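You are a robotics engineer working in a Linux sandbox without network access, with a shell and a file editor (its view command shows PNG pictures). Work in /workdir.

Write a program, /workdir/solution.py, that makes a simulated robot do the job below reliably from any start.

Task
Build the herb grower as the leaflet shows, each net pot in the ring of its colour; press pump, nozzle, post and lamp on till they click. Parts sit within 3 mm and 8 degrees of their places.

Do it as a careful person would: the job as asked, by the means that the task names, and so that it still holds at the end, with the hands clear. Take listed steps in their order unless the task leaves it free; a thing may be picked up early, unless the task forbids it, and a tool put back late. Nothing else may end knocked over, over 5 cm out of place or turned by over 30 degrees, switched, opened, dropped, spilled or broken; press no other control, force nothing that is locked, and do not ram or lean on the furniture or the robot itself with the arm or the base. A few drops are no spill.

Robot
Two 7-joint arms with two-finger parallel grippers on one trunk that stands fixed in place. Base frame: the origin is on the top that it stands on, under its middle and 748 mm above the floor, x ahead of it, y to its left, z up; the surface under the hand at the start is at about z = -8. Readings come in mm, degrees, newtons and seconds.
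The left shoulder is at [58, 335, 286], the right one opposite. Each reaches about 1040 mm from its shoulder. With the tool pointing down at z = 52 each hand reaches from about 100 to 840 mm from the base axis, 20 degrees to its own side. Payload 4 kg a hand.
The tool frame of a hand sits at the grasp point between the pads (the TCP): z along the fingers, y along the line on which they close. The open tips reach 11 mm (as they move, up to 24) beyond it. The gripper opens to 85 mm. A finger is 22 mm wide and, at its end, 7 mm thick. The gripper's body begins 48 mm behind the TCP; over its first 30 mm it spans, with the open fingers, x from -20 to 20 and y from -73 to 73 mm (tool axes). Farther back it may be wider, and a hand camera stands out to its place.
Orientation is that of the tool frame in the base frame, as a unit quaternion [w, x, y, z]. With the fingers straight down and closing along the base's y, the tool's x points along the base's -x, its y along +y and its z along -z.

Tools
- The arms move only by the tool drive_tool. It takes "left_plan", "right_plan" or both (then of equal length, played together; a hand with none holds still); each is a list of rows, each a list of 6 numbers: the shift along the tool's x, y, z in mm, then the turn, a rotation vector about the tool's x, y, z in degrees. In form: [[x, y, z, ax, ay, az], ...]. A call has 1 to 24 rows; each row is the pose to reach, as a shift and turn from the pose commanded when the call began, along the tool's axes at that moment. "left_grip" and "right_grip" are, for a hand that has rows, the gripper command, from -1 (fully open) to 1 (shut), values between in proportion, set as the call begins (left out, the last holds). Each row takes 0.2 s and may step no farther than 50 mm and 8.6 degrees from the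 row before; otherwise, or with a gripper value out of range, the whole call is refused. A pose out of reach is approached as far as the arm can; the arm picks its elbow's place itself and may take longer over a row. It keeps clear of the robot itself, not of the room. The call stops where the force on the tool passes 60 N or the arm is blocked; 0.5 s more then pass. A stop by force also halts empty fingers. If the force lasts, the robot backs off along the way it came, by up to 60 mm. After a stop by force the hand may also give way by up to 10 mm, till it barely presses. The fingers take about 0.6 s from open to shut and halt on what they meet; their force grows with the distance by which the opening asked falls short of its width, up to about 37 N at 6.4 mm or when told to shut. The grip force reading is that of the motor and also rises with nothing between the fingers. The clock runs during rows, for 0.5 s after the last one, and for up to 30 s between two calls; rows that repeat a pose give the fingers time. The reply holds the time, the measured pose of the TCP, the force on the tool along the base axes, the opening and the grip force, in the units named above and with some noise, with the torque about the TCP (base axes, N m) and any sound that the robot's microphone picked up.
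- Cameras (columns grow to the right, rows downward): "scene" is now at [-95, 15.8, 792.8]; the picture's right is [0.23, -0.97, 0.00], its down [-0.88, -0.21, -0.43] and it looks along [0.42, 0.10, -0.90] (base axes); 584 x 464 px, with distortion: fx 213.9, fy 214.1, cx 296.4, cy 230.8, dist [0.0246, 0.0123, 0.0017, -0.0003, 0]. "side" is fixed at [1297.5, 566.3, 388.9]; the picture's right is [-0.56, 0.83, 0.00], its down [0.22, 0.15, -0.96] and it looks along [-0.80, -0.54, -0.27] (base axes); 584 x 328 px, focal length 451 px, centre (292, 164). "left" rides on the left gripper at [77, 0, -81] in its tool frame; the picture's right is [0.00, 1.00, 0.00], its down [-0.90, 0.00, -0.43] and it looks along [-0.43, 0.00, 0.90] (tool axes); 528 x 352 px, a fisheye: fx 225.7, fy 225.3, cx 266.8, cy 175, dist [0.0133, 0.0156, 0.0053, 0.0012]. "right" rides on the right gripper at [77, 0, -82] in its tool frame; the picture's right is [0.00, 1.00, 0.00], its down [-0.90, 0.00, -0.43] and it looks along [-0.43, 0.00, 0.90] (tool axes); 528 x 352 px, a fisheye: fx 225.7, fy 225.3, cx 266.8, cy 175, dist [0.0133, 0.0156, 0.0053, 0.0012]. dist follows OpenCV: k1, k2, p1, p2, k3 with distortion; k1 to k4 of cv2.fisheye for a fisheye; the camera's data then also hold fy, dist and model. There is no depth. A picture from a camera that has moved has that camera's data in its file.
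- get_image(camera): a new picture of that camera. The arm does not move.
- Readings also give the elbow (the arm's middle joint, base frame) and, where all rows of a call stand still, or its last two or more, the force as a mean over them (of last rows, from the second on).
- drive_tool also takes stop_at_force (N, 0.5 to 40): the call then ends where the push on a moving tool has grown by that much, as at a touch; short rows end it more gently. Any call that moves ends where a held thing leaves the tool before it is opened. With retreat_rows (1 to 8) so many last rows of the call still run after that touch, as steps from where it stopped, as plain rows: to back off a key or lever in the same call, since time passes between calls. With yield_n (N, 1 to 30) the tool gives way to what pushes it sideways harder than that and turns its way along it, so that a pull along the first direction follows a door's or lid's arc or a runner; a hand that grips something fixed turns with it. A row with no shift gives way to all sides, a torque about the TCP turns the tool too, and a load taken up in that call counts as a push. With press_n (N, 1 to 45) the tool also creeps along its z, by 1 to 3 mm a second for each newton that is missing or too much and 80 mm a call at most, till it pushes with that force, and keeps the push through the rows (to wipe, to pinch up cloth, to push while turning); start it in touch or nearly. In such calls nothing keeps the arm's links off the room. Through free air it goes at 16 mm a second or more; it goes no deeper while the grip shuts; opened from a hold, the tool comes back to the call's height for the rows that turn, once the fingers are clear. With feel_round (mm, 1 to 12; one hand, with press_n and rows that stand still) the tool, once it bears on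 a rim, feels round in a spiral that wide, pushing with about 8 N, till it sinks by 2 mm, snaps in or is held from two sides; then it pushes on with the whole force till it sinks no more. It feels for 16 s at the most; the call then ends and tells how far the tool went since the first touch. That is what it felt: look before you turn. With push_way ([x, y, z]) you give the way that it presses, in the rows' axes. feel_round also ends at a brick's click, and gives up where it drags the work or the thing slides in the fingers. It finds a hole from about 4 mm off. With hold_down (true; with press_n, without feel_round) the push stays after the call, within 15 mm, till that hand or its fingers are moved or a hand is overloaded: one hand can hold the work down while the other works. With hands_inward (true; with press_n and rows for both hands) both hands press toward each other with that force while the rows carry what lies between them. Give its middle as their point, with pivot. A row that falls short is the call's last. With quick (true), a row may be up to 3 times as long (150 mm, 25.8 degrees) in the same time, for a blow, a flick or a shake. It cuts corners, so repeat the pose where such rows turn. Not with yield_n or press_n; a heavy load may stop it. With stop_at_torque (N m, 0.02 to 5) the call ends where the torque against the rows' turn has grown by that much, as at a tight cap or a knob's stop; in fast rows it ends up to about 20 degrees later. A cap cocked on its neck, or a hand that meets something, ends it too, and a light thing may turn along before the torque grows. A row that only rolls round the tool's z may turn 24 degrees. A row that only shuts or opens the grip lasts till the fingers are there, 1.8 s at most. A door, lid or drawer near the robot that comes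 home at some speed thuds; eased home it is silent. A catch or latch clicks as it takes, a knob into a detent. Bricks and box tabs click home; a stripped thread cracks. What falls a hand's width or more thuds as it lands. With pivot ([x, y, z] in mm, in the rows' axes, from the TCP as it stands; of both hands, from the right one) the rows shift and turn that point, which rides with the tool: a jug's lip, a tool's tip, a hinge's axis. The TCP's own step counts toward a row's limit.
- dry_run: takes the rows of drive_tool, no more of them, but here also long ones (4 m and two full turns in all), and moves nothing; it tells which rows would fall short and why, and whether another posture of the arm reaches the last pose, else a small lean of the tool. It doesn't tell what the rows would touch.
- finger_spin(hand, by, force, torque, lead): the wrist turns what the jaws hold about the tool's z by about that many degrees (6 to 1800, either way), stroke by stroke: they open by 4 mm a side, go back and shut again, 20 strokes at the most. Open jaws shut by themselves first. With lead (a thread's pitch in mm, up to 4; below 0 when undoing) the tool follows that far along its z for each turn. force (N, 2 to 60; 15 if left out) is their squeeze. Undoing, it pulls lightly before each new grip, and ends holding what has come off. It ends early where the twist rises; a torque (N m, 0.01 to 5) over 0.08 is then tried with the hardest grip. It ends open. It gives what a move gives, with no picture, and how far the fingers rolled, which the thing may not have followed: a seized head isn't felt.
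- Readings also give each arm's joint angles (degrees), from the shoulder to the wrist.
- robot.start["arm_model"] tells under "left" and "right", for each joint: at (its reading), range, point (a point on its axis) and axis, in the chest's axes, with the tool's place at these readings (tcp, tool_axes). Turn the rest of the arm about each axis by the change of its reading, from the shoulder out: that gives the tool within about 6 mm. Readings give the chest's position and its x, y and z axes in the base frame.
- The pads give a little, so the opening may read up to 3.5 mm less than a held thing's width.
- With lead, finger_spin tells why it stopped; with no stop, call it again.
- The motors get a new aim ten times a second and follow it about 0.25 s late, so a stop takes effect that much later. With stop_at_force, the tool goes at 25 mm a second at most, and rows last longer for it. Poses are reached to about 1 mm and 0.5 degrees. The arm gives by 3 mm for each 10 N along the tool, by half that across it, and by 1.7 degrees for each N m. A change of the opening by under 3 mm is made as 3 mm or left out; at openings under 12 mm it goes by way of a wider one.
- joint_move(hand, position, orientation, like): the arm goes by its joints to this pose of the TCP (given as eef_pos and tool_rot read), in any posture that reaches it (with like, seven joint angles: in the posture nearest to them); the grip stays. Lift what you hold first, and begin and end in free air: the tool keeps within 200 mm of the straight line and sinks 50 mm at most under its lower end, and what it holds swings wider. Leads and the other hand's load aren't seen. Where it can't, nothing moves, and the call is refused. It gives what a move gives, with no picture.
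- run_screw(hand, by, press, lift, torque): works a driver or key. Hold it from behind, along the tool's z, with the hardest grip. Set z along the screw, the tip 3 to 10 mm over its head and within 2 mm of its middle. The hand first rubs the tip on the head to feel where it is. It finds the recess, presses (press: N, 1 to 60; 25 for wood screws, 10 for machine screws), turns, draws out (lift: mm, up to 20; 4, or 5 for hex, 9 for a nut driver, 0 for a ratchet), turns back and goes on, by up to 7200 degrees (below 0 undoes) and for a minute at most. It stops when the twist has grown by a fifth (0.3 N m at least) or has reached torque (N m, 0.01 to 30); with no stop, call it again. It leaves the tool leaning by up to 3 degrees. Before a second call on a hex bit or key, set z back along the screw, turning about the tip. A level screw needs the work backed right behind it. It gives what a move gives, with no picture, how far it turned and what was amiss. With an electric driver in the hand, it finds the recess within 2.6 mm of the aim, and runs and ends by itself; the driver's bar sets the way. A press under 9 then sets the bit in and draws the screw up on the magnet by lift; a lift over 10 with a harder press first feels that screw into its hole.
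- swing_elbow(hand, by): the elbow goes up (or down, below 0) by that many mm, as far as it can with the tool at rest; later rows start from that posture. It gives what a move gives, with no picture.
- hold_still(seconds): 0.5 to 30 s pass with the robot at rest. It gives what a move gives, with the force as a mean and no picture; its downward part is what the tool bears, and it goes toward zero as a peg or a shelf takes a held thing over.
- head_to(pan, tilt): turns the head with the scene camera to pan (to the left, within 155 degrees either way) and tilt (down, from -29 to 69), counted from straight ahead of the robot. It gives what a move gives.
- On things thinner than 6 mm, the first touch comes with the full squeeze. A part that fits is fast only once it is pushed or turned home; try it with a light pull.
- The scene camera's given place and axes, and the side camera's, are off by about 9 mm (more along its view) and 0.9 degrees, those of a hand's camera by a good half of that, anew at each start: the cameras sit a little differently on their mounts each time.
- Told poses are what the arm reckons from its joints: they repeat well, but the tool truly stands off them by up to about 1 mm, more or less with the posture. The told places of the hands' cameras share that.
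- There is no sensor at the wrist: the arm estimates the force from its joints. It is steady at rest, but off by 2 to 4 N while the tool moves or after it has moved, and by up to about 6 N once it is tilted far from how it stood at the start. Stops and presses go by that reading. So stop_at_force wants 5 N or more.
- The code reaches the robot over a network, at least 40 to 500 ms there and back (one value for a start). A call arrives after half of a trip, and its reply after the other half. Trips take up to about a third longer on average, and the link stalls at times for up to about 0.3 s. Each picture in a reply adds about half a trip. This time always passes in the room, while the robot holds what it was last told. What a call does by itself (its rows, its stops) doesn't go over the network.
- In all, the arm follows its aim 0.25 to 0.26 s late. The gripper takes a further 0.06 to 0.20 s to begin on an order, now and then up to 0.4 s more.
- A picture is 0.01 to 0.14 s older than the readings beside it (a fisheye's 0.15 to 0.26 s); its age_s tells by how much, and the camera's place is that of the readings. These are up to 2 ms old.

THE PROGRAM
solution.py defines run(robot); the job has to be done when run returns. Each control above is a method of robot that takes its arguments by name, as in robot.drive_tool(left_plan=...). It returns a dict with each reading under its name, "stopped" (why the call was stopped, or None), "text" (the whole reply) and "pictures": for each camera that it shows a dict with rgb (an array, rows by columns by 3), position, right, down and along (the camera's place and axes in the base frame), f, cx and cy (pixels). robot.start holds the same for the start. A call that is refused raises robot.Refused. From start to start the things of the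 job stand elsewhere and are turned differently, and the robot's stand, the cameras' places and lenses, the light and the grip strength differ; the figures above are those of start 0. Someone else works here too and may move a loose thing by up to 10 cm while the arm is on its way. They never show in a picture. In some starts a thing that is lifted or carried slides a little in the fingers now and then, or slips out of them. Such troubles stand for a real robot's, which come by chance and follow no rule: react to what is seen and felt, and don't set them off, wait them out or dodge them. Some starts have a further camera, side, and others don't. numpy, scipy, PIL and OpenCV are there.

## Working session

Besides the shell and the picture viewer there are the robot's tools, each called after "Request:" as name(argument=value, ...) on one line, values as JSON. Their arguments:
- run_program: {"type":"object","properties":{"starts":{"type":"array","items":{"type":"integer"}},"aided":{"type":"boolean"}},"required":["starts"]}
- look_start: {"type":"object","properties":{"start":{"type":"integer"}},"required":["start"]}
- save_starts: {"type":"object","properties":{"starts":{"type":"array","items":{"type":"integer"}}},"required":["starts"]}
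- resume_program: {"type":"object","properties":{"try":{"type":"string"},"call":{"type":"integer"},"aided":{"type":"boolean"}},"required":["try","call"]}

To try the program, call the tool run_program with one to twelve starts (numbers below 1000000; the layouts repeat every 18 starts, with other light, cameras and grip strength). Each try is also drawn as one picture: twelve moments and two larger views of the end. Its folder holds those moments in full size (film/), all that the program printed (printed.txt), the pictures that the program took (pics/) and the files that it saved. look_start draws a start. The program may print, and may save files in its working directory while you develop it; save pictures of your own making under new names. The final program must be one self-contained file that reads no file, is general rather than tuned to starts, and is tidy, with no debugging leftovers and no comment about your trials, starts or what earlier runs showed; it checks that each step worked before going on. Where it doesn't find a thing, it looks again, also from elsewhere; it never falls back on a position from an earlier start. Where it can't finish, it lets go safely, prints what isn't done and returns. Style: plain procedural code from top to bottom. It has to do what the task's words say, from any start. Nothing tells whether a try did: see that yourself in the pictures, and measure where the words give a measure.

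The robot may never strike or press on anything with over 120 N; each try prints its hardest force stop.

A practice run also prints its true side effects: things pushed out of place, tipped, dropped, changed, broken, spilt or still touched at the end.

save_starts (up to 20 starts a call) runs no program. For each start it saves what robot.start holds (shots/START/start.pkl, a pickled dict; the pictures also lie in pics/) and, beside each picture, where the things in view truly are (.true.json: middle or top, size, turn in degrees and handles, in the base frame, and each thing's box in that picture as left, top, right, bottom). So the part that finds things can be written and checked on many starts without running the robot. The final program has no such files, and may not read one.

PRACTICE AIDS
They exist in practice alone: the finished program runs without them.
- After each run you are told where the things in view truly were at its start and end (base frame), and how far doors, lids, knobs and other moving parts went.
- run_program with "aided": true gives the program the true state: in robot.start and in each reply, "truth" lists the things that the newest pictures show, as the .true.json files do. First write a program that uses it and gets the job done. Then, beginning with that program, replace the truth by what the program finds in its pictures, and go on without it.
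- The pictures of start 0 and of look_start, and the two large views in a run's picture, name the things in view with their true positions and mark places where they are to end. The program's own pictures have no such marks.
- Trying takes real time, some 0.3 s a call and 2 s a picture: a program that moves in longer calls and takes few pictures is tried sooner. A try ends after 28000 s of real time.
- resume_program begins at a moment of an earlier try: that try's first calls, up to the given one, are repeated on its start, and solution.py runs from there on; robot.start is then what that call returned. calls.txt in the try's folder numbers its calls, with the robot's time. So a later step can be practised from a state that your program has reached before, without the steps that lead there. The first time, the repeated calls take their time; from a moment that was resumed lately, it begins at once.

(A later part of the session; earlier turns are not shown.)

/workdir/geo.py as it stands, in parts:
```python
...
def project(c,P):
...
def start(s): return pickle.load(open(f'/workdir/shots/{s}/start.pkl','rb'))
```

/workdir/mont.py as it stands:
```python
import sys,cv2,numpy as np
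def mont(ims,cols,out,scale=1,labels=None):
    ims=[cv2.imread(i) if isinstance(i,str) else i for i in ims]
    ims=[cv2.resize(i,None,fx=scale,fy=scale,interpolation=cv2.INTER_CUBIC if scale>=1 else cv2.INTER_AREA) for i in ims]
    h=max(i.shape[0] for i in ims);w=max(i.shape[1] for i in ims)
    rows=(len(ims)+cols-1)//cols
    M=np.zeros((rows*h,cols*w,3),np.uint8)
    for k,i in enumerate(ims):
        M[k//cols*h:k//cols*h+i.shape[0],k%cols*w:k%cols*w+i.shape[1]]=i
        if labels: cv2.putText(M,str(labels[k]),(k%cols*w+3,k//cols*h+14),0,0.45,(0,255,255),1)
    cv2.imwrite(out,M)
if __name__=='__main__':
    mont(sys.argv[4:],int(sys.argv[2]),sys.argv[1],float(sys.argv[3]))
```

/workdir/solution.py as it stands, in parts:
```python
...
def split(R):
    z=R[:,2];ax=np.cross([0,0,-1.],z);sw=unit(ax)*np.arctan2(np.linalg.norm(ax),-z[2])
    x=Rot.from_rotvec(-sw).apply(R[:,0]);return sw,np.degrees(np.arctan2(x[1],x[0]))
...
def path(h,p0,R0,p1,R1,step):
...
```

View /workdir/v/a.png

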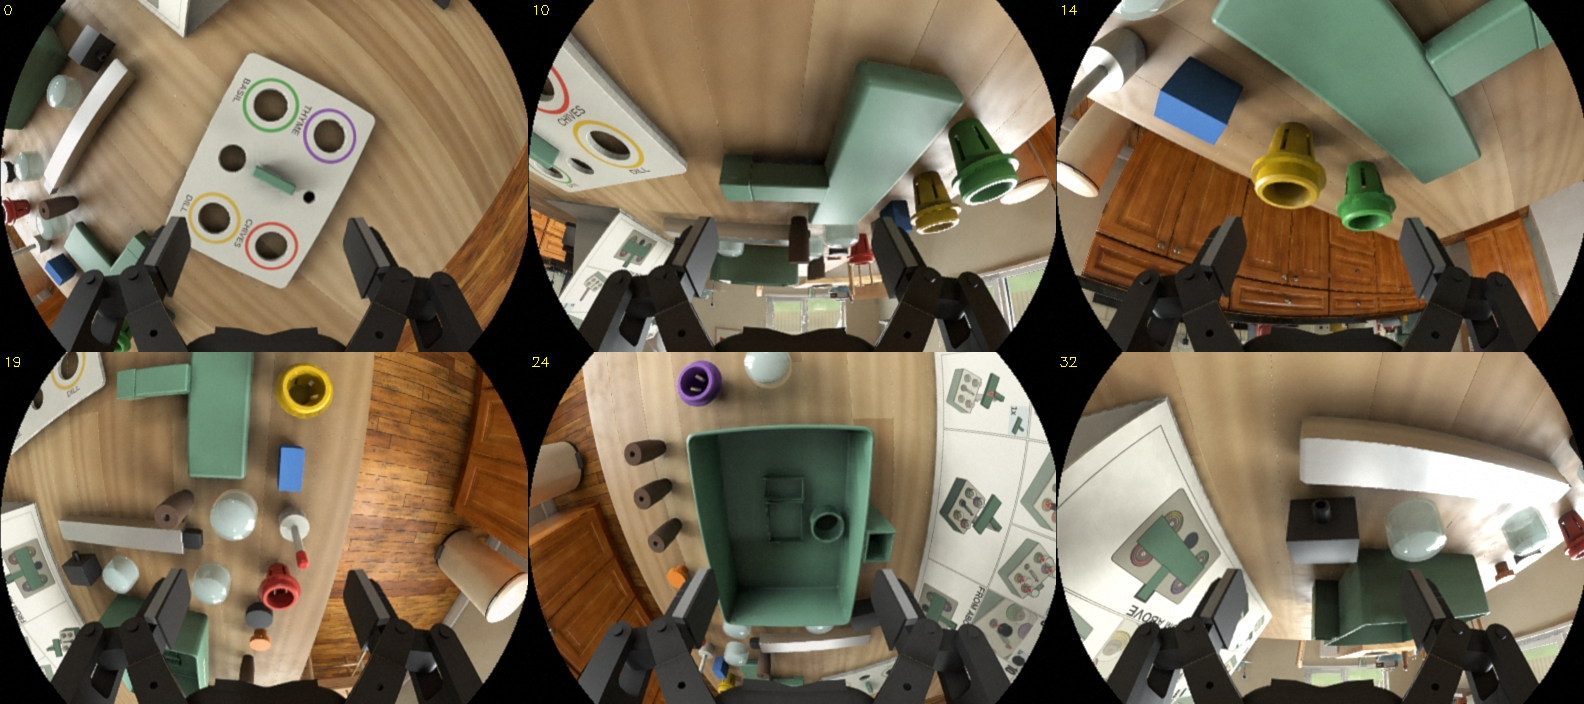

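```bash
cd /workdir && cat > t1.py <<'E'
import json,glob,numpy as np,cv2
from geo import *
from mont import mont
ims=[]
for s in range(18):
    st=start(s);c=st['pictures']['scene']
    xs=np.arange(1000,0,-3.);ys=np.arange(700,-500,-3.)
    X,Y=np.meshgrid(xs,ys,indexing='ij');P=np.c_[X.ravel(),Y.ravel(),np.full(X.size,10)]
    uv=project(c,P).reshape(*X.shape,2).astype('f')
    im=cv2.remap(c['rgb'][...,::-1].copy(),uv,None,cv2.INTER_CUBIC)
    for x in range(200,1000,200):
        for y in range(-400,700,200): cv2.circle(im,(int((700-y)/3),int((1000-x)/3)),2 if y else 3,(255,0,0),-1)
    ims.append(im)
mont(ims,5,'v/a.png',1,list(range(18)))
E
python t1.py
```

```text
(no output)
```

View /workdir/v/a.png

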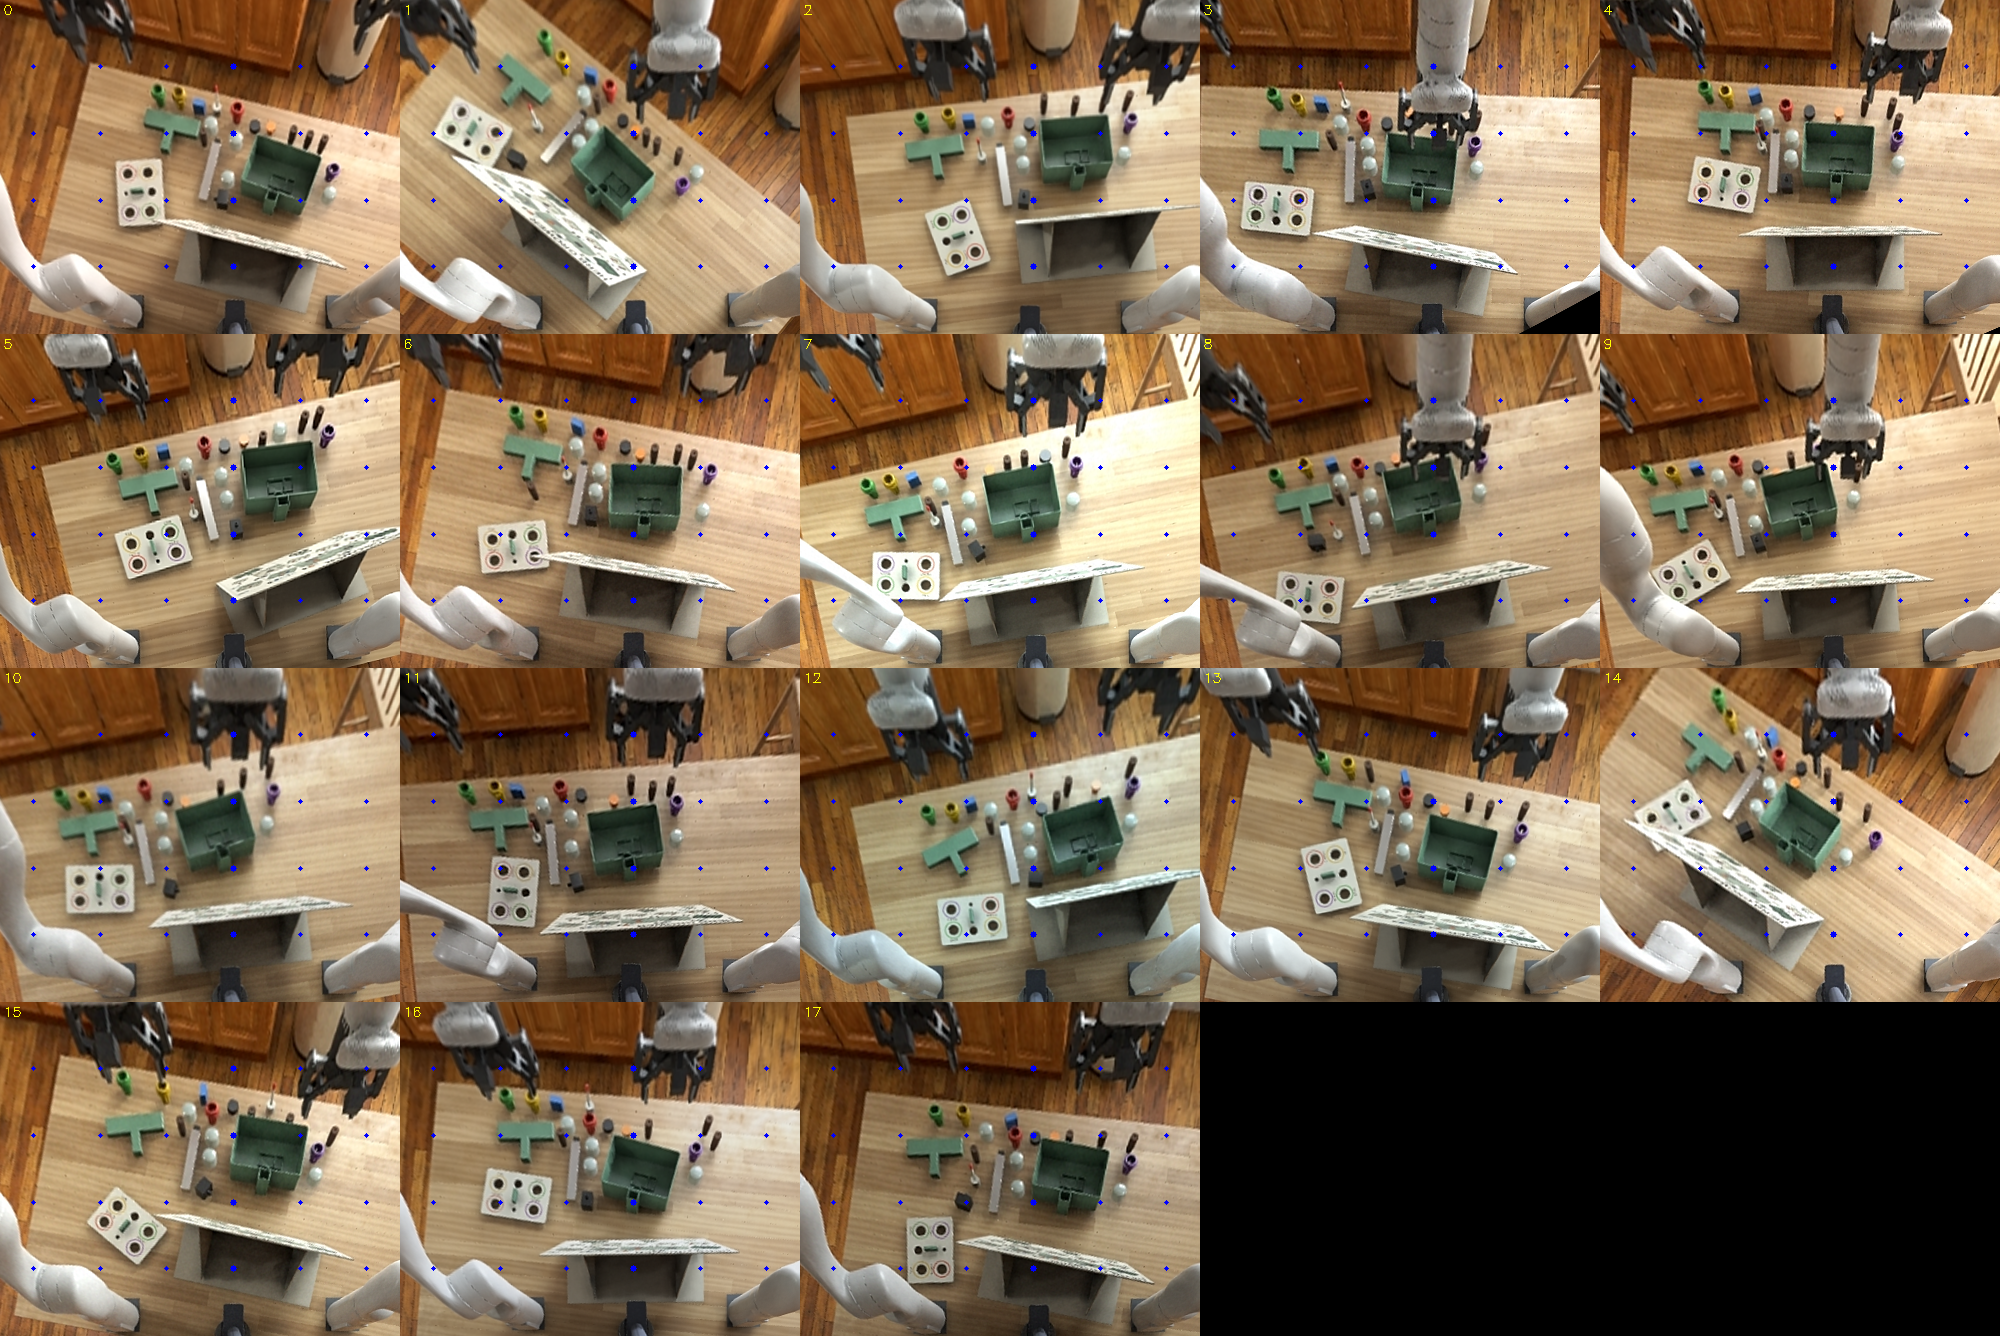

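```bash
cd /workdir && python -c "
from geo import *
s=start(0);print([k for k in s]);print(s['arm_model']['left']);print({k:v for k,v in s['pictures']['left'].items() if k!='rgb'})
for i in list(range(20)):
    s=start(i);print(i,s['left_eef_pos'],s['left_tool_rot'],s['left_joint angles'][6],s['right_eef_pos'],s['right_joint angles'][6])
"; head -30 runs/007_start0/calls.txt | cut -c1-200; ls runs/007_start0/pics | head; cat runs/007_start0/pics/*left.json | head -c 600
```

```text
['stopped', 'text', 'clock', 'left_eef_pos', 'left_tool_rot', 'left_force', 'left_ft_torque', 'left_finger_gap', 'left_finger_force', 'left_joint angles', 'left_elbow', 'right_eef_pos', 'right_tool_rot', 'right_force', 'right_ft_torque', 'right_finger_gap', 'right_finger_force', 'right_joint angles', 'right_elbow', 'chest position', 'chest axes', 'head pan, tilt', 'pictures', 'arm_model']
{'at': [-23.68, 31.52, -52.62, 81.15, 25.02, 79.45, 150.71], 'range': [[-175.0, 175.0], [-126.0, 126.0], [-175.0, 175.0], [2.0, 145.0], [-175.0, 175.0], [-117.0, 117.0], [-175.0, 175.0]], 'point': [[60.0, 330.0, -128.3], [57.8, 334.9, 0.0], [156.0, 384.9, 179.4], [254.3, 423.8, 361.4], [430.6, 318.2, 326.0], [521.3, 267.1, 306.7], [521.4, 266.9, 139.2]], 'axis': [[0.0, 0.0, -1.0], [-0.4017, 0.9158, 0.0], [0.4788, 0.21, 0.8525], [0.3765, 0.8281, -0.4154], [0.8573, -0.4813, -0.1825], [0.4896, 0.8719, 0.0004], [0.0008, 0.0, -1.0]], 'slides': [False, False, False, False, False, False, False], 'tcp': [521.5, 266.9, -2.8], 'tool_axes': [[-1.0, 0.0004, -0.0008], [0.0004, 1.0, 0.0], [0.0008, 0.0, -1.0]]}
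{'position': array([445.1, 266.3, 364.4]), 'right': array([ 0.0029,  1.    , -0.    ]), 'down': array([ 0.9021, -0.0026,  0.4315]), 'along': array([ 0.4315, -0.0012, -0.9021]), 'f': 225.7, 'cx': 266.8, 'cy': 175.0, 'fy': 225.3, 'dist': array([0.0133, 0.0156, 0.0053, 0.0012]), 'model': 'fisheye', 'age_s': 0.23}
0 [521.5, 266.6, 282.9] [0.0, 0.0, 1.0, 0.0] 150.7 [475.7, -263.6, 333.7] 143.2
1 [468.1, 343.9, 309.7] [0.002, 0.001, 1.0, 0.001] 142.4 [372.0, -56.3, 306.7] 135.8
2 [438.2, 139.0, 298.8] [0.0, 0.0, 1.0, 0.0] 140.1 [420.4, -187.1, 319.4] 142.7
3 [453.3, 406.9, 346.5] [0.001, 0.001, 1.0, -0.002] -159.1 [376.5, 0.1, 248.9] 133.8
4 [452.1, 302.1, 313.1] [0.0, -0.001, 1.0, 0.001] 145.2 [444.4, -119.3, 264.9] 138.4
5 [492.8, 229.2, 248.6] [-0.001, 0.0, 1.0, 0.001] 142.4 [441.4, -127.5, 339.4] 141.7
6 [459.7, 290.9, 336.9] [0.001, -0.001, 1.0, 0.0] 150.2 [441.5, -127.4, 342.9] 144.6
7 [442.7, 316.1, 356.6] [0.001, -0.001, 1.0, 0.0] 134.8 [375.7, -21.7, 344.2] 135.6
8 [411.0, 355.2, 324.2] [0.0, 0.001, 1.0, -0.002] 138.1 [376.4, -11.4, 277.1] 134.3
9 [443.4, 443.3, 307.0] [0.0, 0.001, 1.0, 0.0] -143.2 [375.6, -18.9, 270.1] 134.2
10 [524.4, 502.5, 273.0] [0.0, 0.001, 1.0, 0.0] -141.7 [376.4, -8.1, 336.0] 134.2
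11 [406.0, 361.8, 337.4] [0.001, 0.0, 1.0, -0.001] 140.2 [375.1, -23.6, 348.4] 135.8
12 [421.5, 183.1, 283.4] [0.002, 0.003, 1.0, 0.0] 144.6 [426.1, -173.6, 353.1] 141.7
13 [467.4, 275.7, 275.9] [0.0, -0.001, 1.0, -0.001] 165.1 [434.2, -152.3, 255.6] 141.7
14 [300.0, 728.9, 292.1] [0.0, -0.001, 1.0, 0.0] -120.6 [376.0, -12.6, 333.1] 135.2
15 [424.0, 178.4, 339.7] [0.0, 0.0, 1.0, 0.0] 151.3 [419.8, -188.8, 272.6] 141.4
16 [475.3, 263.7, 270.7] [0.001, -0.001, 1.0, 0.0] 142.5 [455.2, -66.0, 276.5] 137.6
17 [499.8, 214.1, 306.7] [0.001, -0.002, 1.0, 0.0] 145.4 [443.0, -122.8, 312.1] 139.2
18 [425.9, 173.2, 298.5] [0.0, 0.0, 1.0, 0.0] 142.2 [471.6, -270.8, 255.0] 134.8
19 [481.7, 250.8, 261.8] [0.0, -0.001, 1.0, 0.0] 132.1 [444.8, -114.2, 295.9] 140.1
1 3.6 s drive_tool
2 8.8 s drive_tool
3 10.1 s drive_tool
4 11.7 s swing_elbow
5 14.0 s drive_tool
6 14.9 s drive_tool
7 17.5 s drive_tool
8 20.0 s swing_elbow
9 21.3 s drive_tool
10 21.5 s get_image
11 22.9 s drive_tool
12 24.2 s drive_tool
13 24.4 s get_image
14 25.6 s drive_tool
15 26.8 s hold_still
16 27.1 s get_image
17 28.3 s drive_tool
18 33.9 s drive_tool
19 37.1 s drive_tool
20 38.2 s drive_tool
21 39.4 s hold_still
22 39.6 s get_image
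23 39.9 s get_image
24 42.4 s drive_tool
25 42.7 s get_image
26 43.9 s drive_tool
27 45.2 s drive_tool
28 45.5 s get_image
29 45.8 s get_image
30 47.4 s drive_tool
000_left.json
000_left.png
000_right.json
000_right.png
000_scene.json
000_scene.png
000_side.json
000_side.png
013_left.json
013_left.png
{"position": [445.1, 266.3, 364.4], "right": [0.0029, 1.0, -0.0], "down": [0.9021, -0.0026, 0.4315], "along": [0.4315, -0.0012, -0.9021], "f": 225.7, "cx": 266.8, "cy": 175.0, "fy": 225.3, "dist": [0.0133, 0.0156, 0.0053, 0.0012], "model": "fisheye", "age_s": 0.23}{"position": [405.3, 51.7, 177.4], "right": [-0.9948, 0.1024, 0.0013], "down": [0.096, 0.9364, -0.3374], "along": [-0.0358, -0.3355, -0.9414], "f": 225.7, "cx": 266.8, "cy": 175.0, "fy": 225.3, "dist": [0.0133, 0.0156, 0.0053, 0.0012], "model": "fisheye", "age_s": 0.224}{"position": [405.2, 51.4, 132.7], "right": [-0.9948, 0.102, 0.0
```

```bash
cd /workdir && mkdir -p src dev old && mv t?.py exp1.py old/ && cat > src/a_geometry.py <<'E'
"""Builds the herb grower of the leaflet.

Every part has a small solid model. The hand cameras find the parts by colour and fit the
models to the edges in their pictures. Each step then plans a grip that clears the
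neighbours, measures the held part against its seat, sets it in by touch and looks at the
result. Lengths are in mm, angles in degrees, poses are 4 x 4 matrices in the base frame.
"""
from types import SimpleNamespace

import cv2
import numpy as np
from numpy.linalg import inv, norm
from scipy import ndimage
from scipy.spatial import cKDTree
from scipy.spatial.transform import Rotation

world = SimpleNamespace()       # the robot, its last reply and all that is known of the scene
UP = np.array([0.0, 0.0, 1.0])


# ---------------------------------------------------------------- geometry

def unit(v):
    return v / np.maximum(norm(v, axis=-1, keepdims=True), 1e-9)


def dot(a, b):
    return (a * b).sum(-1)


def angle(a, b):
    return np.degrees(np.arccos(np.clip(dot(a, b), -1, 1)))


def frame(position=(0, 0, 0), rotation=np.eye(3)):
    pose = np.eye(4)
    pose[:3, :3], pose[:3, 3] = rotation, position
    return pose


def turn(axis, degrees):
    return frame(rotation=Rotation.from_euler(axis, degrees, degrees=True).as_matrix())


def apply(pose, points):
    return np.asarray(points, float) @ pose[:3, :3].T + pose[:3, 3]


def raised(pose, height):
    return frame(height * UP) @ pose


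def nudged(pose, step):
    """The pose shifted by step[:3] and turned about its origin by step[3:] (radians)."""
    return frame(pose[:3, 3] + step[:3], Rotation.from_rotvec(step[3:]).as_matrix() @ pose[:3, :3])


def apart(a, b):
    return norm(a[:3, 3] - b[:3, 3])


def swing_between(a, b):
    """The shortest turn from direction a to direction b, as a rotation vector."""
    return unit(np.cross(a, b)) * np.radians(angle(a, b))


def pointing(position, yaw, tilt=0):
    """A tool pose with the fingers down and the camera's side toward yaw, tilted that way."""
    return frame(position) @ turn('z', yaw) @ turn('x', 180) @ turn('y', tilt)


def grid(*axes):
    return np.stack(np.meshgrid(*axes, indexing='ij'), -1).reshape(-1, len(axes)).astype(float)


E
cat > src/c_motion.py <<'E'
# ---------------------------------------------------------------- arms

SIDES = {'left': 1, 'right': -1}
UPPER_ARM, FOREARM, WRIST_TO_TCP = 420.8, 314.4, 309.5


def tool_pose(hand):
    w, x, y, z = world.reply[hand + '_tool_rot']
    return frame(world.reply[hand + '_eef_pos'], Rotation.from_quat([x, y, z, w]).as_matrix())


def opening(hand):
    return world.reply[hand + '_finger_gap']


def force(hand):
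    return np.array(world.reply[hand + '_force'], float)


def posture(hand, poses):
    """How the arm stands at these tool poses with its elbow up."""
    shoulder = np.array([60, 330 * SIDES[hand], 286.0])
    x, y, z, tcp = np.moveaxis(np.asarray(poses)[..., :3, :], -1, 0)
    wrist = tcp - WRIST_TO_TCP * z
    span, way = norm(wrist - shoulder, axis=-1), unit(wrist - shoulder)
    reach = np.clip(span, 120, 734)[..., None]
    along = (UPPER_ARM ** 2 - FOREARM ** 2 + reach ** 2) / (2 * reach)
    side = unit(np.cross(UP, way))
    elbow = shoulder + along * way + np.sqrt(UPPER_ARM ** 2 - along ** 2) * np.cross(way, side)
    fore = unit(wrist - elbow)
    return SimpleNamespace(
        span=span, elbow=elbow, wrist=wrist, bend=angle(fore, z),
        out=norm((wrist - shoulder)[..., :2], axis=-1),
        flank=np.degrees(np.arctan2(dot(z, side), dot(z, np.cross(side, fore)))),
        roll=-np.degrees(np.arctan2(dot(fore, y), dot(fore, x))))


def strain(hand, poses):
    """0 where the arm stands at ease, 1 and more where it comes too near a limit."""
    arm = posture(hand, poses)
    return np.max([(arm.span - 660) / 62, (340 - arm.span) / 60, (220 - arm.out) / 90,
                   (arm.bend - 98) / 13, (32 - arm.bend) / 15, (abs(arm.flank) - 80) / 40,
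                   (abs(arm.roll) - 105) / 52], axis=0).clip(0)


def glide(hand, start, end, step=45):
    """Rows from pose to pose, turning the way round that the wrist allows."""
    swings = [swing_between(-UP, pose[:3, 2]) for pose in (start, end)]
    xs = [Rotation.from_rotvec(-s).apply(pose[:3, 0]) for s, pose in zip(swings, (start, end))]
    first, last = [np.degrees(np.arctan2(x[1], x[0])) for x in xs]
    ways = []
    for extra in (0, -360, 360):
        spin = (last - first + 180) % 360 - 180 + extra
        turning = abs(spin) + np.degrees(norm(swings[1] - swings[0]))
        count = int(max(apart(start, end) / step, turning / 8.3)) + 1
        parts = np.r_[np.arange(0.5, count), count] / count
        rows = [nudged(pointing(start[:3, 3], first + spin * f),
                       np.r_[(end - start)[:3, 3] * f, swings[0] * (1 - f) + swings[1] * f])
                for f in parts]
        if extra == 0 and turning < 15 and apart(start, end) < 200:
            return rows
        roll = world.reply[hand + '_joint angles'][6] * SIDES[hand]
        roll = np.unwrap(np.r_[roll, posture(hand, rows).roll], period=360)
        ways.append((max(abs(roll[-1]), 180), rows))
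    return min(ways, key=lambda way: way[0])[1]


def drive(hand, poses, gap=None, **options):
    """Plays the poses as rows, with the fingers set to gap. False if the call was stopped."""
    if gap is not None:
        options[hand + '_grip'] = float(np.clip(1 - gap / 42.5, -1, 1))
    start = tool_pose(hand)
    for first in range(0, len(poses), 24):
        steps = inv(start) @ np.array(poses[first:first + 24])
        rows = np.c_[steps[:, :3, 3], Rotation.from_matrix(steps[:, :3, :3]).as_rotvec(degrees=True)]
        world.reply = world.robot.drive_tool(**{hand + '_plan': rows.tolist()}, **options)
        world.sounds += str(world.reply.get('heard') or '')
        if world.reply['stopped']:
            return False
        start = start @ steps[-1]
    return True


def move(hand, pose, gap=None, step=45):
    """A straight move through free air that ends at rest. True if the tool got there."""
    done = drive(hand, glide(hand, tool_pose(hand), pose, step) + [pose], gap)
    return done and apart(tool_pose(hand), pose) < 8


def set_fingers(hand, gap):
    drive(hand, [tool_pose(hand)], gap)


def lift_elbow(hand):
    """Brings the elbow back to the top of its circle, where posture() expects it."""
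    off = posture(hand, tool_pose(hand)).elbow - world.reply[hand + '_elbow']
    if norm(off) > 70 and off[2] > 4:
        try:
            world.reply = world.robot.swing_elbow(hand=hand, by=float(off[2] + 15))
        except world.robot.Refused:
            pass


E
cat > mk.py <<'E'
import sys,glob
# mk.py [piece-letters|all] [dev files...]
which=sys.argv[1] if len(sys.argv)>1 else 'all'
fs=[f for f in sorted(glob.glob('/workdir/src/*.py')) if which=='all' or f.split('/')[-1][0] in which]
src=''.join(open(f).read() for f in fs).rstrip('\n')+'\n'
open('/workdir/sol.py','w').write(src)
for f in sys.argv[2:]: src+='\n\n'+open('/workdir/dev/'+f+'.py').read()
open('/workdir/solution.py','w').write(src)
compile(src,'solution.py','exec')
E
cat > dev/survey0.py <<'E'
import pickle,time,os
PICS=[]
def pic(h,tag=''):
    p=dict(world.robot.get_image(camera=h)['pictures'][h]);p['tool']=tool_pose(h);p['gap']=opening(h);p['hand']=h;p['tag']=tag;PICS.append(p)
    return p
VIEWS=[(470,300,-135,5),(480,400,-80,15),(690,360,-45,25),(400,330,10,25),(700,170,0,25),(540,130,55,20),(640,-20,-25,10),(480,-50,-90,30)]
def run(robot):
    world.robot,world.reply,world.sounds=robot,robot.start,''
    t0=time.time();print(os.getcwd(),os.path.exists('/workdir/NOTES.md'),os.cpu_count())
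    for h in SIDES: move(h,raised(tool_pose(h),340-tool_pose(h)[2,3]));lift_elbow(h)
    move('left',pointing((400,540,340),-135));lift_elbow('left')
    for h in ('right','left'):
        s=SIDES[h]
        for x,y,yaw,tilt in VIEWS:
            T=pointing((x,s*y+70,300),s*yaw,tilt)
            ok=move(h,T);a=tool_pose(h);e=world.reply[h+'_elbow'];lift_elbow(h);p=pic(h)
            m=apply(inv(p['tool']),p['position'])
            if not ok or apart(T,p['tool'])>3 or abs(world.reply[h+'_joint angles'][6])>160: print(h,x,y,ok,round(float(strain(h,T)),2),round(apart(T,a),1),round(apart(T,p['tool']),1),m.round(1),np.round(world.reply[h+'_joint angles']))
        move(h,pointing((400,s*540,340),0));lift_elbow(h)
    sc=robot.get_image(camera='scene')['pictures']['scene']
    pickle.dump((PICS,sc,robot.start),open('mypics.pkl','wb'));print(world.reply['clock'],time.time()-t0)
E
python mk.py ac survey0 && python -c "
from solution import *
for h,s in SIDES.items():
    print([round(float(strain(h,pointing((x,s*y+70,300),s*yaw,tilt))),2) for x,y,yaw,tilt in VIEWS], strain(h,pointing((400,s*540,340),s*-135)))
"
```

```text
[0.74, 0.12, 0.0, 0.04, 0.0, 0.0, 0.18, 0.0] 1.1865659551828025
[0.39, 0.0, 0.0, 0.0, 0.0, 0.0, 1.23, 0.0] 1.1865659551828025
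```

```bash
cd /workdir && sed -i 's/pointing((400,540,340),-135)/pointing((400,540,340),-80)/; s/(640,-20,-25,10)/(630,-20,-25,20)/' dev/survey0.py && python mk.py ac survey0
```

```text
(no output)
```

Request:
run_program(starts=[1,2,3,4], aided=true)

```text
start 1: the program ran to its end; ended at 72 s after 42 calls; force stops 0; side effects: none; picture: runs/008_start1/film.png
truly, at the start (base frame, mm): herb grower tank middle [444.0, 68.0, 26.0], turned 45.0 degrees; filter block middle [759.0, 121.0, 8.0], turned 160.0 degrees; level float middle [620.0, 285.0, 32.0], turned 50.0 degrees; planting deck middle [606.0, 480.0, 5.0], turned -121.0 degrees; green net pot middle [852.0, 252.0, 14.0], turned -36.0 degrees; peat pellet middle [567.0, -39.0, 17.0], turned 140.0 degrees; seedling dome middle [706.0, 144.0, 7.0], turned 50.0 degrees; yellow net pot middle [791.0, 202.0, 14.0], turned -55.0 degrees; peat pellet middle [669.0, 102.0, 17.0], turned 145.0 degrees; seedling dome middle [609.0, 121.0, 7.0], turned 140.0 degrees; purple net pot middle [424.0, -142.0, 14.0], turned -41.0 degrees; peat pellet middle [541.0, -70.0, 17.0], turned 140.0 degrees; seedling dome middle [468.0, -187.0, 7.0], turned 58.0 degrees; red net pot middle [707.0, 65.0, 14.0], turned -124.0 degrees; peat pellet middle [511.0, -132.0, 17.0], turned -179.0 degrees; seedling dome middle [563.0, 159.0, 7.0], turned 140.0 degrees
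truly, at the end (base frame, mm): herb grower tank middle [444.0, 68.0, 26.0], turned 45.0 degrees; filter block middle [759.0, 121.0, 8.0], turned 160.0 degrees; level float middle [620.0, 285.0, 32.0], turned 50.0 degrees; planting deck middle [606.0, 480.0, 5.0], turned -121.0 degrees; green net pot middle [852.0, 252.0, 14.0], turned -36.0 degrees; peat pellet middle [567.0, -39.0, 17.0], turned 140.0 degrees; seedling dome middle [706.0, 144.0, 7.0], turned 50.0 degrees; yellow net pot middle [791.0, 202.0, 14.0], turned -55.0 degrees; peat pellet middle [669.0, 102.0, 17.0], turned 145.0 degrees; seedling dome middle [609.0, 121.0, 7.0], turned 140.0 degrees; purple net pot middle [424.0, -142.0, 14.0], turned -41.0 degrees; peat pellet middle [541.0, -70.0, 17.0], turned 140.0 degrees; seedling dome middle [468.0, -187.0, 7.0], turned 58.0 degrees; red net pot middle [707.0, 65.0, 14.0], turned -124.0 degrees; peat pellet middle [511.0, -132.0, 17.0], turned -179.0 degrees; seedling dome middle [563.0, 159.0, 7.0], turned 140.0 degrees
/workdir/runs/008_start1 True 2
71.8 61.989903926849365

start 2: the program ran to its end; ended at 74 s after 42 calls; force stops 0; side effects: none; picture: runs/008_start2/film.png
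truly, at the start (base frame, mm): herb grower tank middle [538.0, -131.0, 30.0], turned 96.0 degrees; filter block middle [648.0, 186.0, 12.0], turned -174.0 degrees; level float middle [541.0, 148.0, 36.0], turned -169.0 degrees; planting deck middle [299.0, 219.0, 9.0], turned -159.0 degrees; green net pot middle [632.0, 322.0, 18.0], turned -7.0 degrees; peat pellet middle [691.0, -131.0, 21.0], turned 120.0 degrees; seedling dome middle [636.0, 130.0, 11.0], turned 96.0 degrees; yellow net pot middle [646.0, 241.0, 18.0], turned 5.0 degrees; peat pellet middle [695.0, -38.0, 21.0], turned -84.0 degrees; seedling dome middle [582.0, 32.0, 11.0], turned -169.0 degrees; purple net pot middle [646.0, -298.0, 18.0], turned 4.0 degrees; peat pellet middle [705.0, -218.0, 21.0], turned -104.0 degrees; seedling dome middle [556.0, -283.0, 11.0], turned 99.0 degrees; red net pot middle [654.0, 68.0, 18.0], turned 2.0 degrees; peat pellet middle [710.0, -290.0, 21.0], turned -96.0 degrees; seedling dome middle [520.0, 23.0, 11.0], turned -173.0 degrees
truly, at the end (base frame, mm): herb grower tank middle [538.0, -131.0, 30.0], turned 96.0 degrees; filter block middle [648.0, 186.0, 12.0], turned -174.0 degrees; level float middle [541.0, 148.0, 36.0], turned -169.0 degrees; planting deck middle [299.0, 219.0, 9.0], turned -159.0 degrees; green net pot middle [632.0, 322.0, 18.0], turned -7.0 degrees; peat pellet middle [691.0, -131.0, 21.0], turned 120.0 degrees; seedling dome middle [636.0, 130.0, 11.0], turned 96.0 degrees; yellow net pot middle [646.0, 241.0, 18.0], turned 5.0 degrees; peat pellet middle [695.0, -38.0, 21.0], turned -84.0 degrees; seedling dome middle [582.0, 32.0, 11.0], turned -169.0 degrees; purple net pot middle [646.0, -298.0, 18.0], turned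 4.0 degrees; peat pellet middle [705.0, -218.0, 21.0], turned -104.0 degrees; seedling dome middle [556.0, -283.0, 11.0], turned 99.0 degrees; red net pot middle [654.0, 68.0, 18.0], turned 2.0 degrees; peat pellet middle [710.0, -290.0, 21.0], turned -96.0 degrees; seedling dome middle [520.0, 23.0, 11.0], turned -173.0 degrees
/workdir/runs/008_start2 True 2
73.6 61.755441665649414

start 3: the program ran to its end; ended at 90 s after 42 calls; force stops 0; side effects: none; picture: runs/008_start3/film.png
truly, at the start (base frame, mm): herb grower tank middle [457.0, 32.0, 31.0], turned 84.0 degrees; filter block middle [672.0, 317.0, 13.0], turned 178.0 degrees; level float middle [671.0, 246.0, 37.0], turned -175.0 degrees; planting deck middle [372.0, 450.0, 11.0], turned -96.0 degrees; green net pot middle [678.0, 446.0, 19.0], turned 25.0 degrees; peat pellet middle [607.0, -63.0, 23.0], turned -114.0 degrees; seedling dome middle [616.0, 262.0, 13.0], turned 89.0 degrees; yellow net pot middle [663.0, 379.0, 19.0], turned -4.0 degrees; peat pellet middle [560.0, 284.0, 23.0], turned -170.0 degrees; seedling dome middle [554.0, 183.0, 13.0], turned 179.0 degrees; purple net pot middle [547.0, -127.0, 19.0], turned -1.0 degrees; peat pellet middle [648.0, -12.0, 23.0], turned 13.0 degrees; seedling dome middle [487.0, -135.0, 13.0], turned 89.0 degrees; red net pot middle [618.0, 190.0, 19.0], turned -3.0 degrees; peat pellet middle [619.0, -134.0, 23.0], turned 42.0 degrees; seedling dome middle [496.0, 177.0, 13.0], turned 179.0 degrees
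truly, at the end (base frame, mm): herb grower tank middle [457.0, 32.0, 31.0], turned 84.0 degrees; filter block middle [672.0, 317.0, 13.0], turned 178.0 degrees; level float middle [671.0, 246.0, 37.0], turned -175.0 degrees; planting deck middle [372.0, 450.0, 11.0], turned -96.0 degrees; green net pot middle [678.0, 446.0, 19.0], turned 25.0 degrees; peat pellet middle [607.0, -63.0, 23.0], turned -114.0 degrees; seedling dome middle [616.0, 262.0, 13.0], turned 89.0 degrees; yellow net pot middle [663.0, 379.0, 19.0], turned -4.0 degrees; peat pellet middle [560.0, 284.0, 23.0], turned -170.0 degrees; seedling dome middle [554.0, 183.0, 13.0], turned 179.0 degrees; purple net pot middle [547.0, -127.0, 19.0], turned -1.0 degrees; peat pellet middle [648.0, -12.0, 23.0], turned 13.0 degrees; seedling dome middle [487.0, -135.0, 13.0], turned 89.0 degrees; red net pot middle [618.0, 190.0, 19.0], turned -3.0 degrees; peat pellet middle [619.0, -134.0, 23.0], turned 42.0 degrees; seedling dome middle [496.0, 177.0, 13.0], turned 179.0 degrees
/workdir/runs/008_start3 True 2
88.8 70.66511511802673

start 4: the program ran to its end; ended at 71 s after 42 calls; force stops 0; side effects: none; picture: runs/008_start4/film.png
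truly, at the start (base frame, mm): herb grower tank middle [479.0, -15.0, 34.0], turned 87.0 degrees; filter block middle [689.0, 232.0, 16.0], turned -162.0 degrees; level float middle [538.0, 212.0, 40.0], turned 177.0 degrees; planting deck middle [428.0, 326.0, 13.0], turned 80.0 degrees; green net pot middle [692.0, 374.0, 22.0], turned -11.0 degrees; peat pellet middle [644.0, -173.0, 25.0], turned -40.0 degrees; seedling dome middle [628.0, 198.0, 15.0], turned 87.0 degrees; yellow net pot middle [678.0, 312.0, 22.0], turned -3.0 degrees; peat pellet middle [578.0, 210.0, 25.0], turned 177.0 degrees; seedling dome middle [564.0, 121.0, 15.0], turned 177.0 degrees; purple net pot middle [550.0, -189.0, 22.0], turned -3.0 degrees; peat pellet middle [651.0, -95.0, 25.0], turned -84.0 degrees; seedling dome middle [489.0, -196.0, 15.0], turned 87.0 degrees; red net pot middle [640.0, 137.0, 22.0], turned -7.0 degrees; peat pellet middle [599.0, -191.0, 25.0], turned 87.0 degrees; seedling dome middle [504.0, 124.0, 15.0], turned 177.0 degrees
truly, at the end (base frame, mm): herb grower tank middle [479.0, -15.0, 34.0], turned 87.0 degrees; filter block middle [689.0, 232.0, 16.0], turned -162.0 degrees; level float middle [538.0, 212.0, 40.0], turned 177.0 degrees; planting deck middle [428.0, 326.0, 13.0], turned 80.0 degrees; green net pot middle [692.0, 374.0, 22.0], turned -11.0 degrees; peat pellet middle [644.0, -173.0, 25.0], turned -40.0 degrees; seedling dome middle [628.0, 198.0, 15.0], turned 87.0 degrees; yellow net pot middle [678.0, 312.0, 22.0], turned -3.0 degrees; peat pellet middle [578.0, 210.0, 25.0], turned 177.0 degrees; seedling dome middle [564.0, 121.0, 15.0], turned 177.0 degrees; purple net pot middle [550.0, -189.0, 22.0], turned -3.0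 degrees; peat pellet middle [651.0, -95.0, 25.0], turned -84.0 degrees; seedling dome middle [489.0, -196.0, 15.0], turned 87.0 degrees; red net pot middle [640.0, 137.0, 22.0], turned -7.0 degrees; peat pellet middle [599.0, -191.0, 25.0], turned 87.0 degrees; seedling dome middle [504.0, 124.0, 15.0], turned 177.0 degrees
/workdir/runs/008_start4 True 2
71.0 60.46232008934021
```

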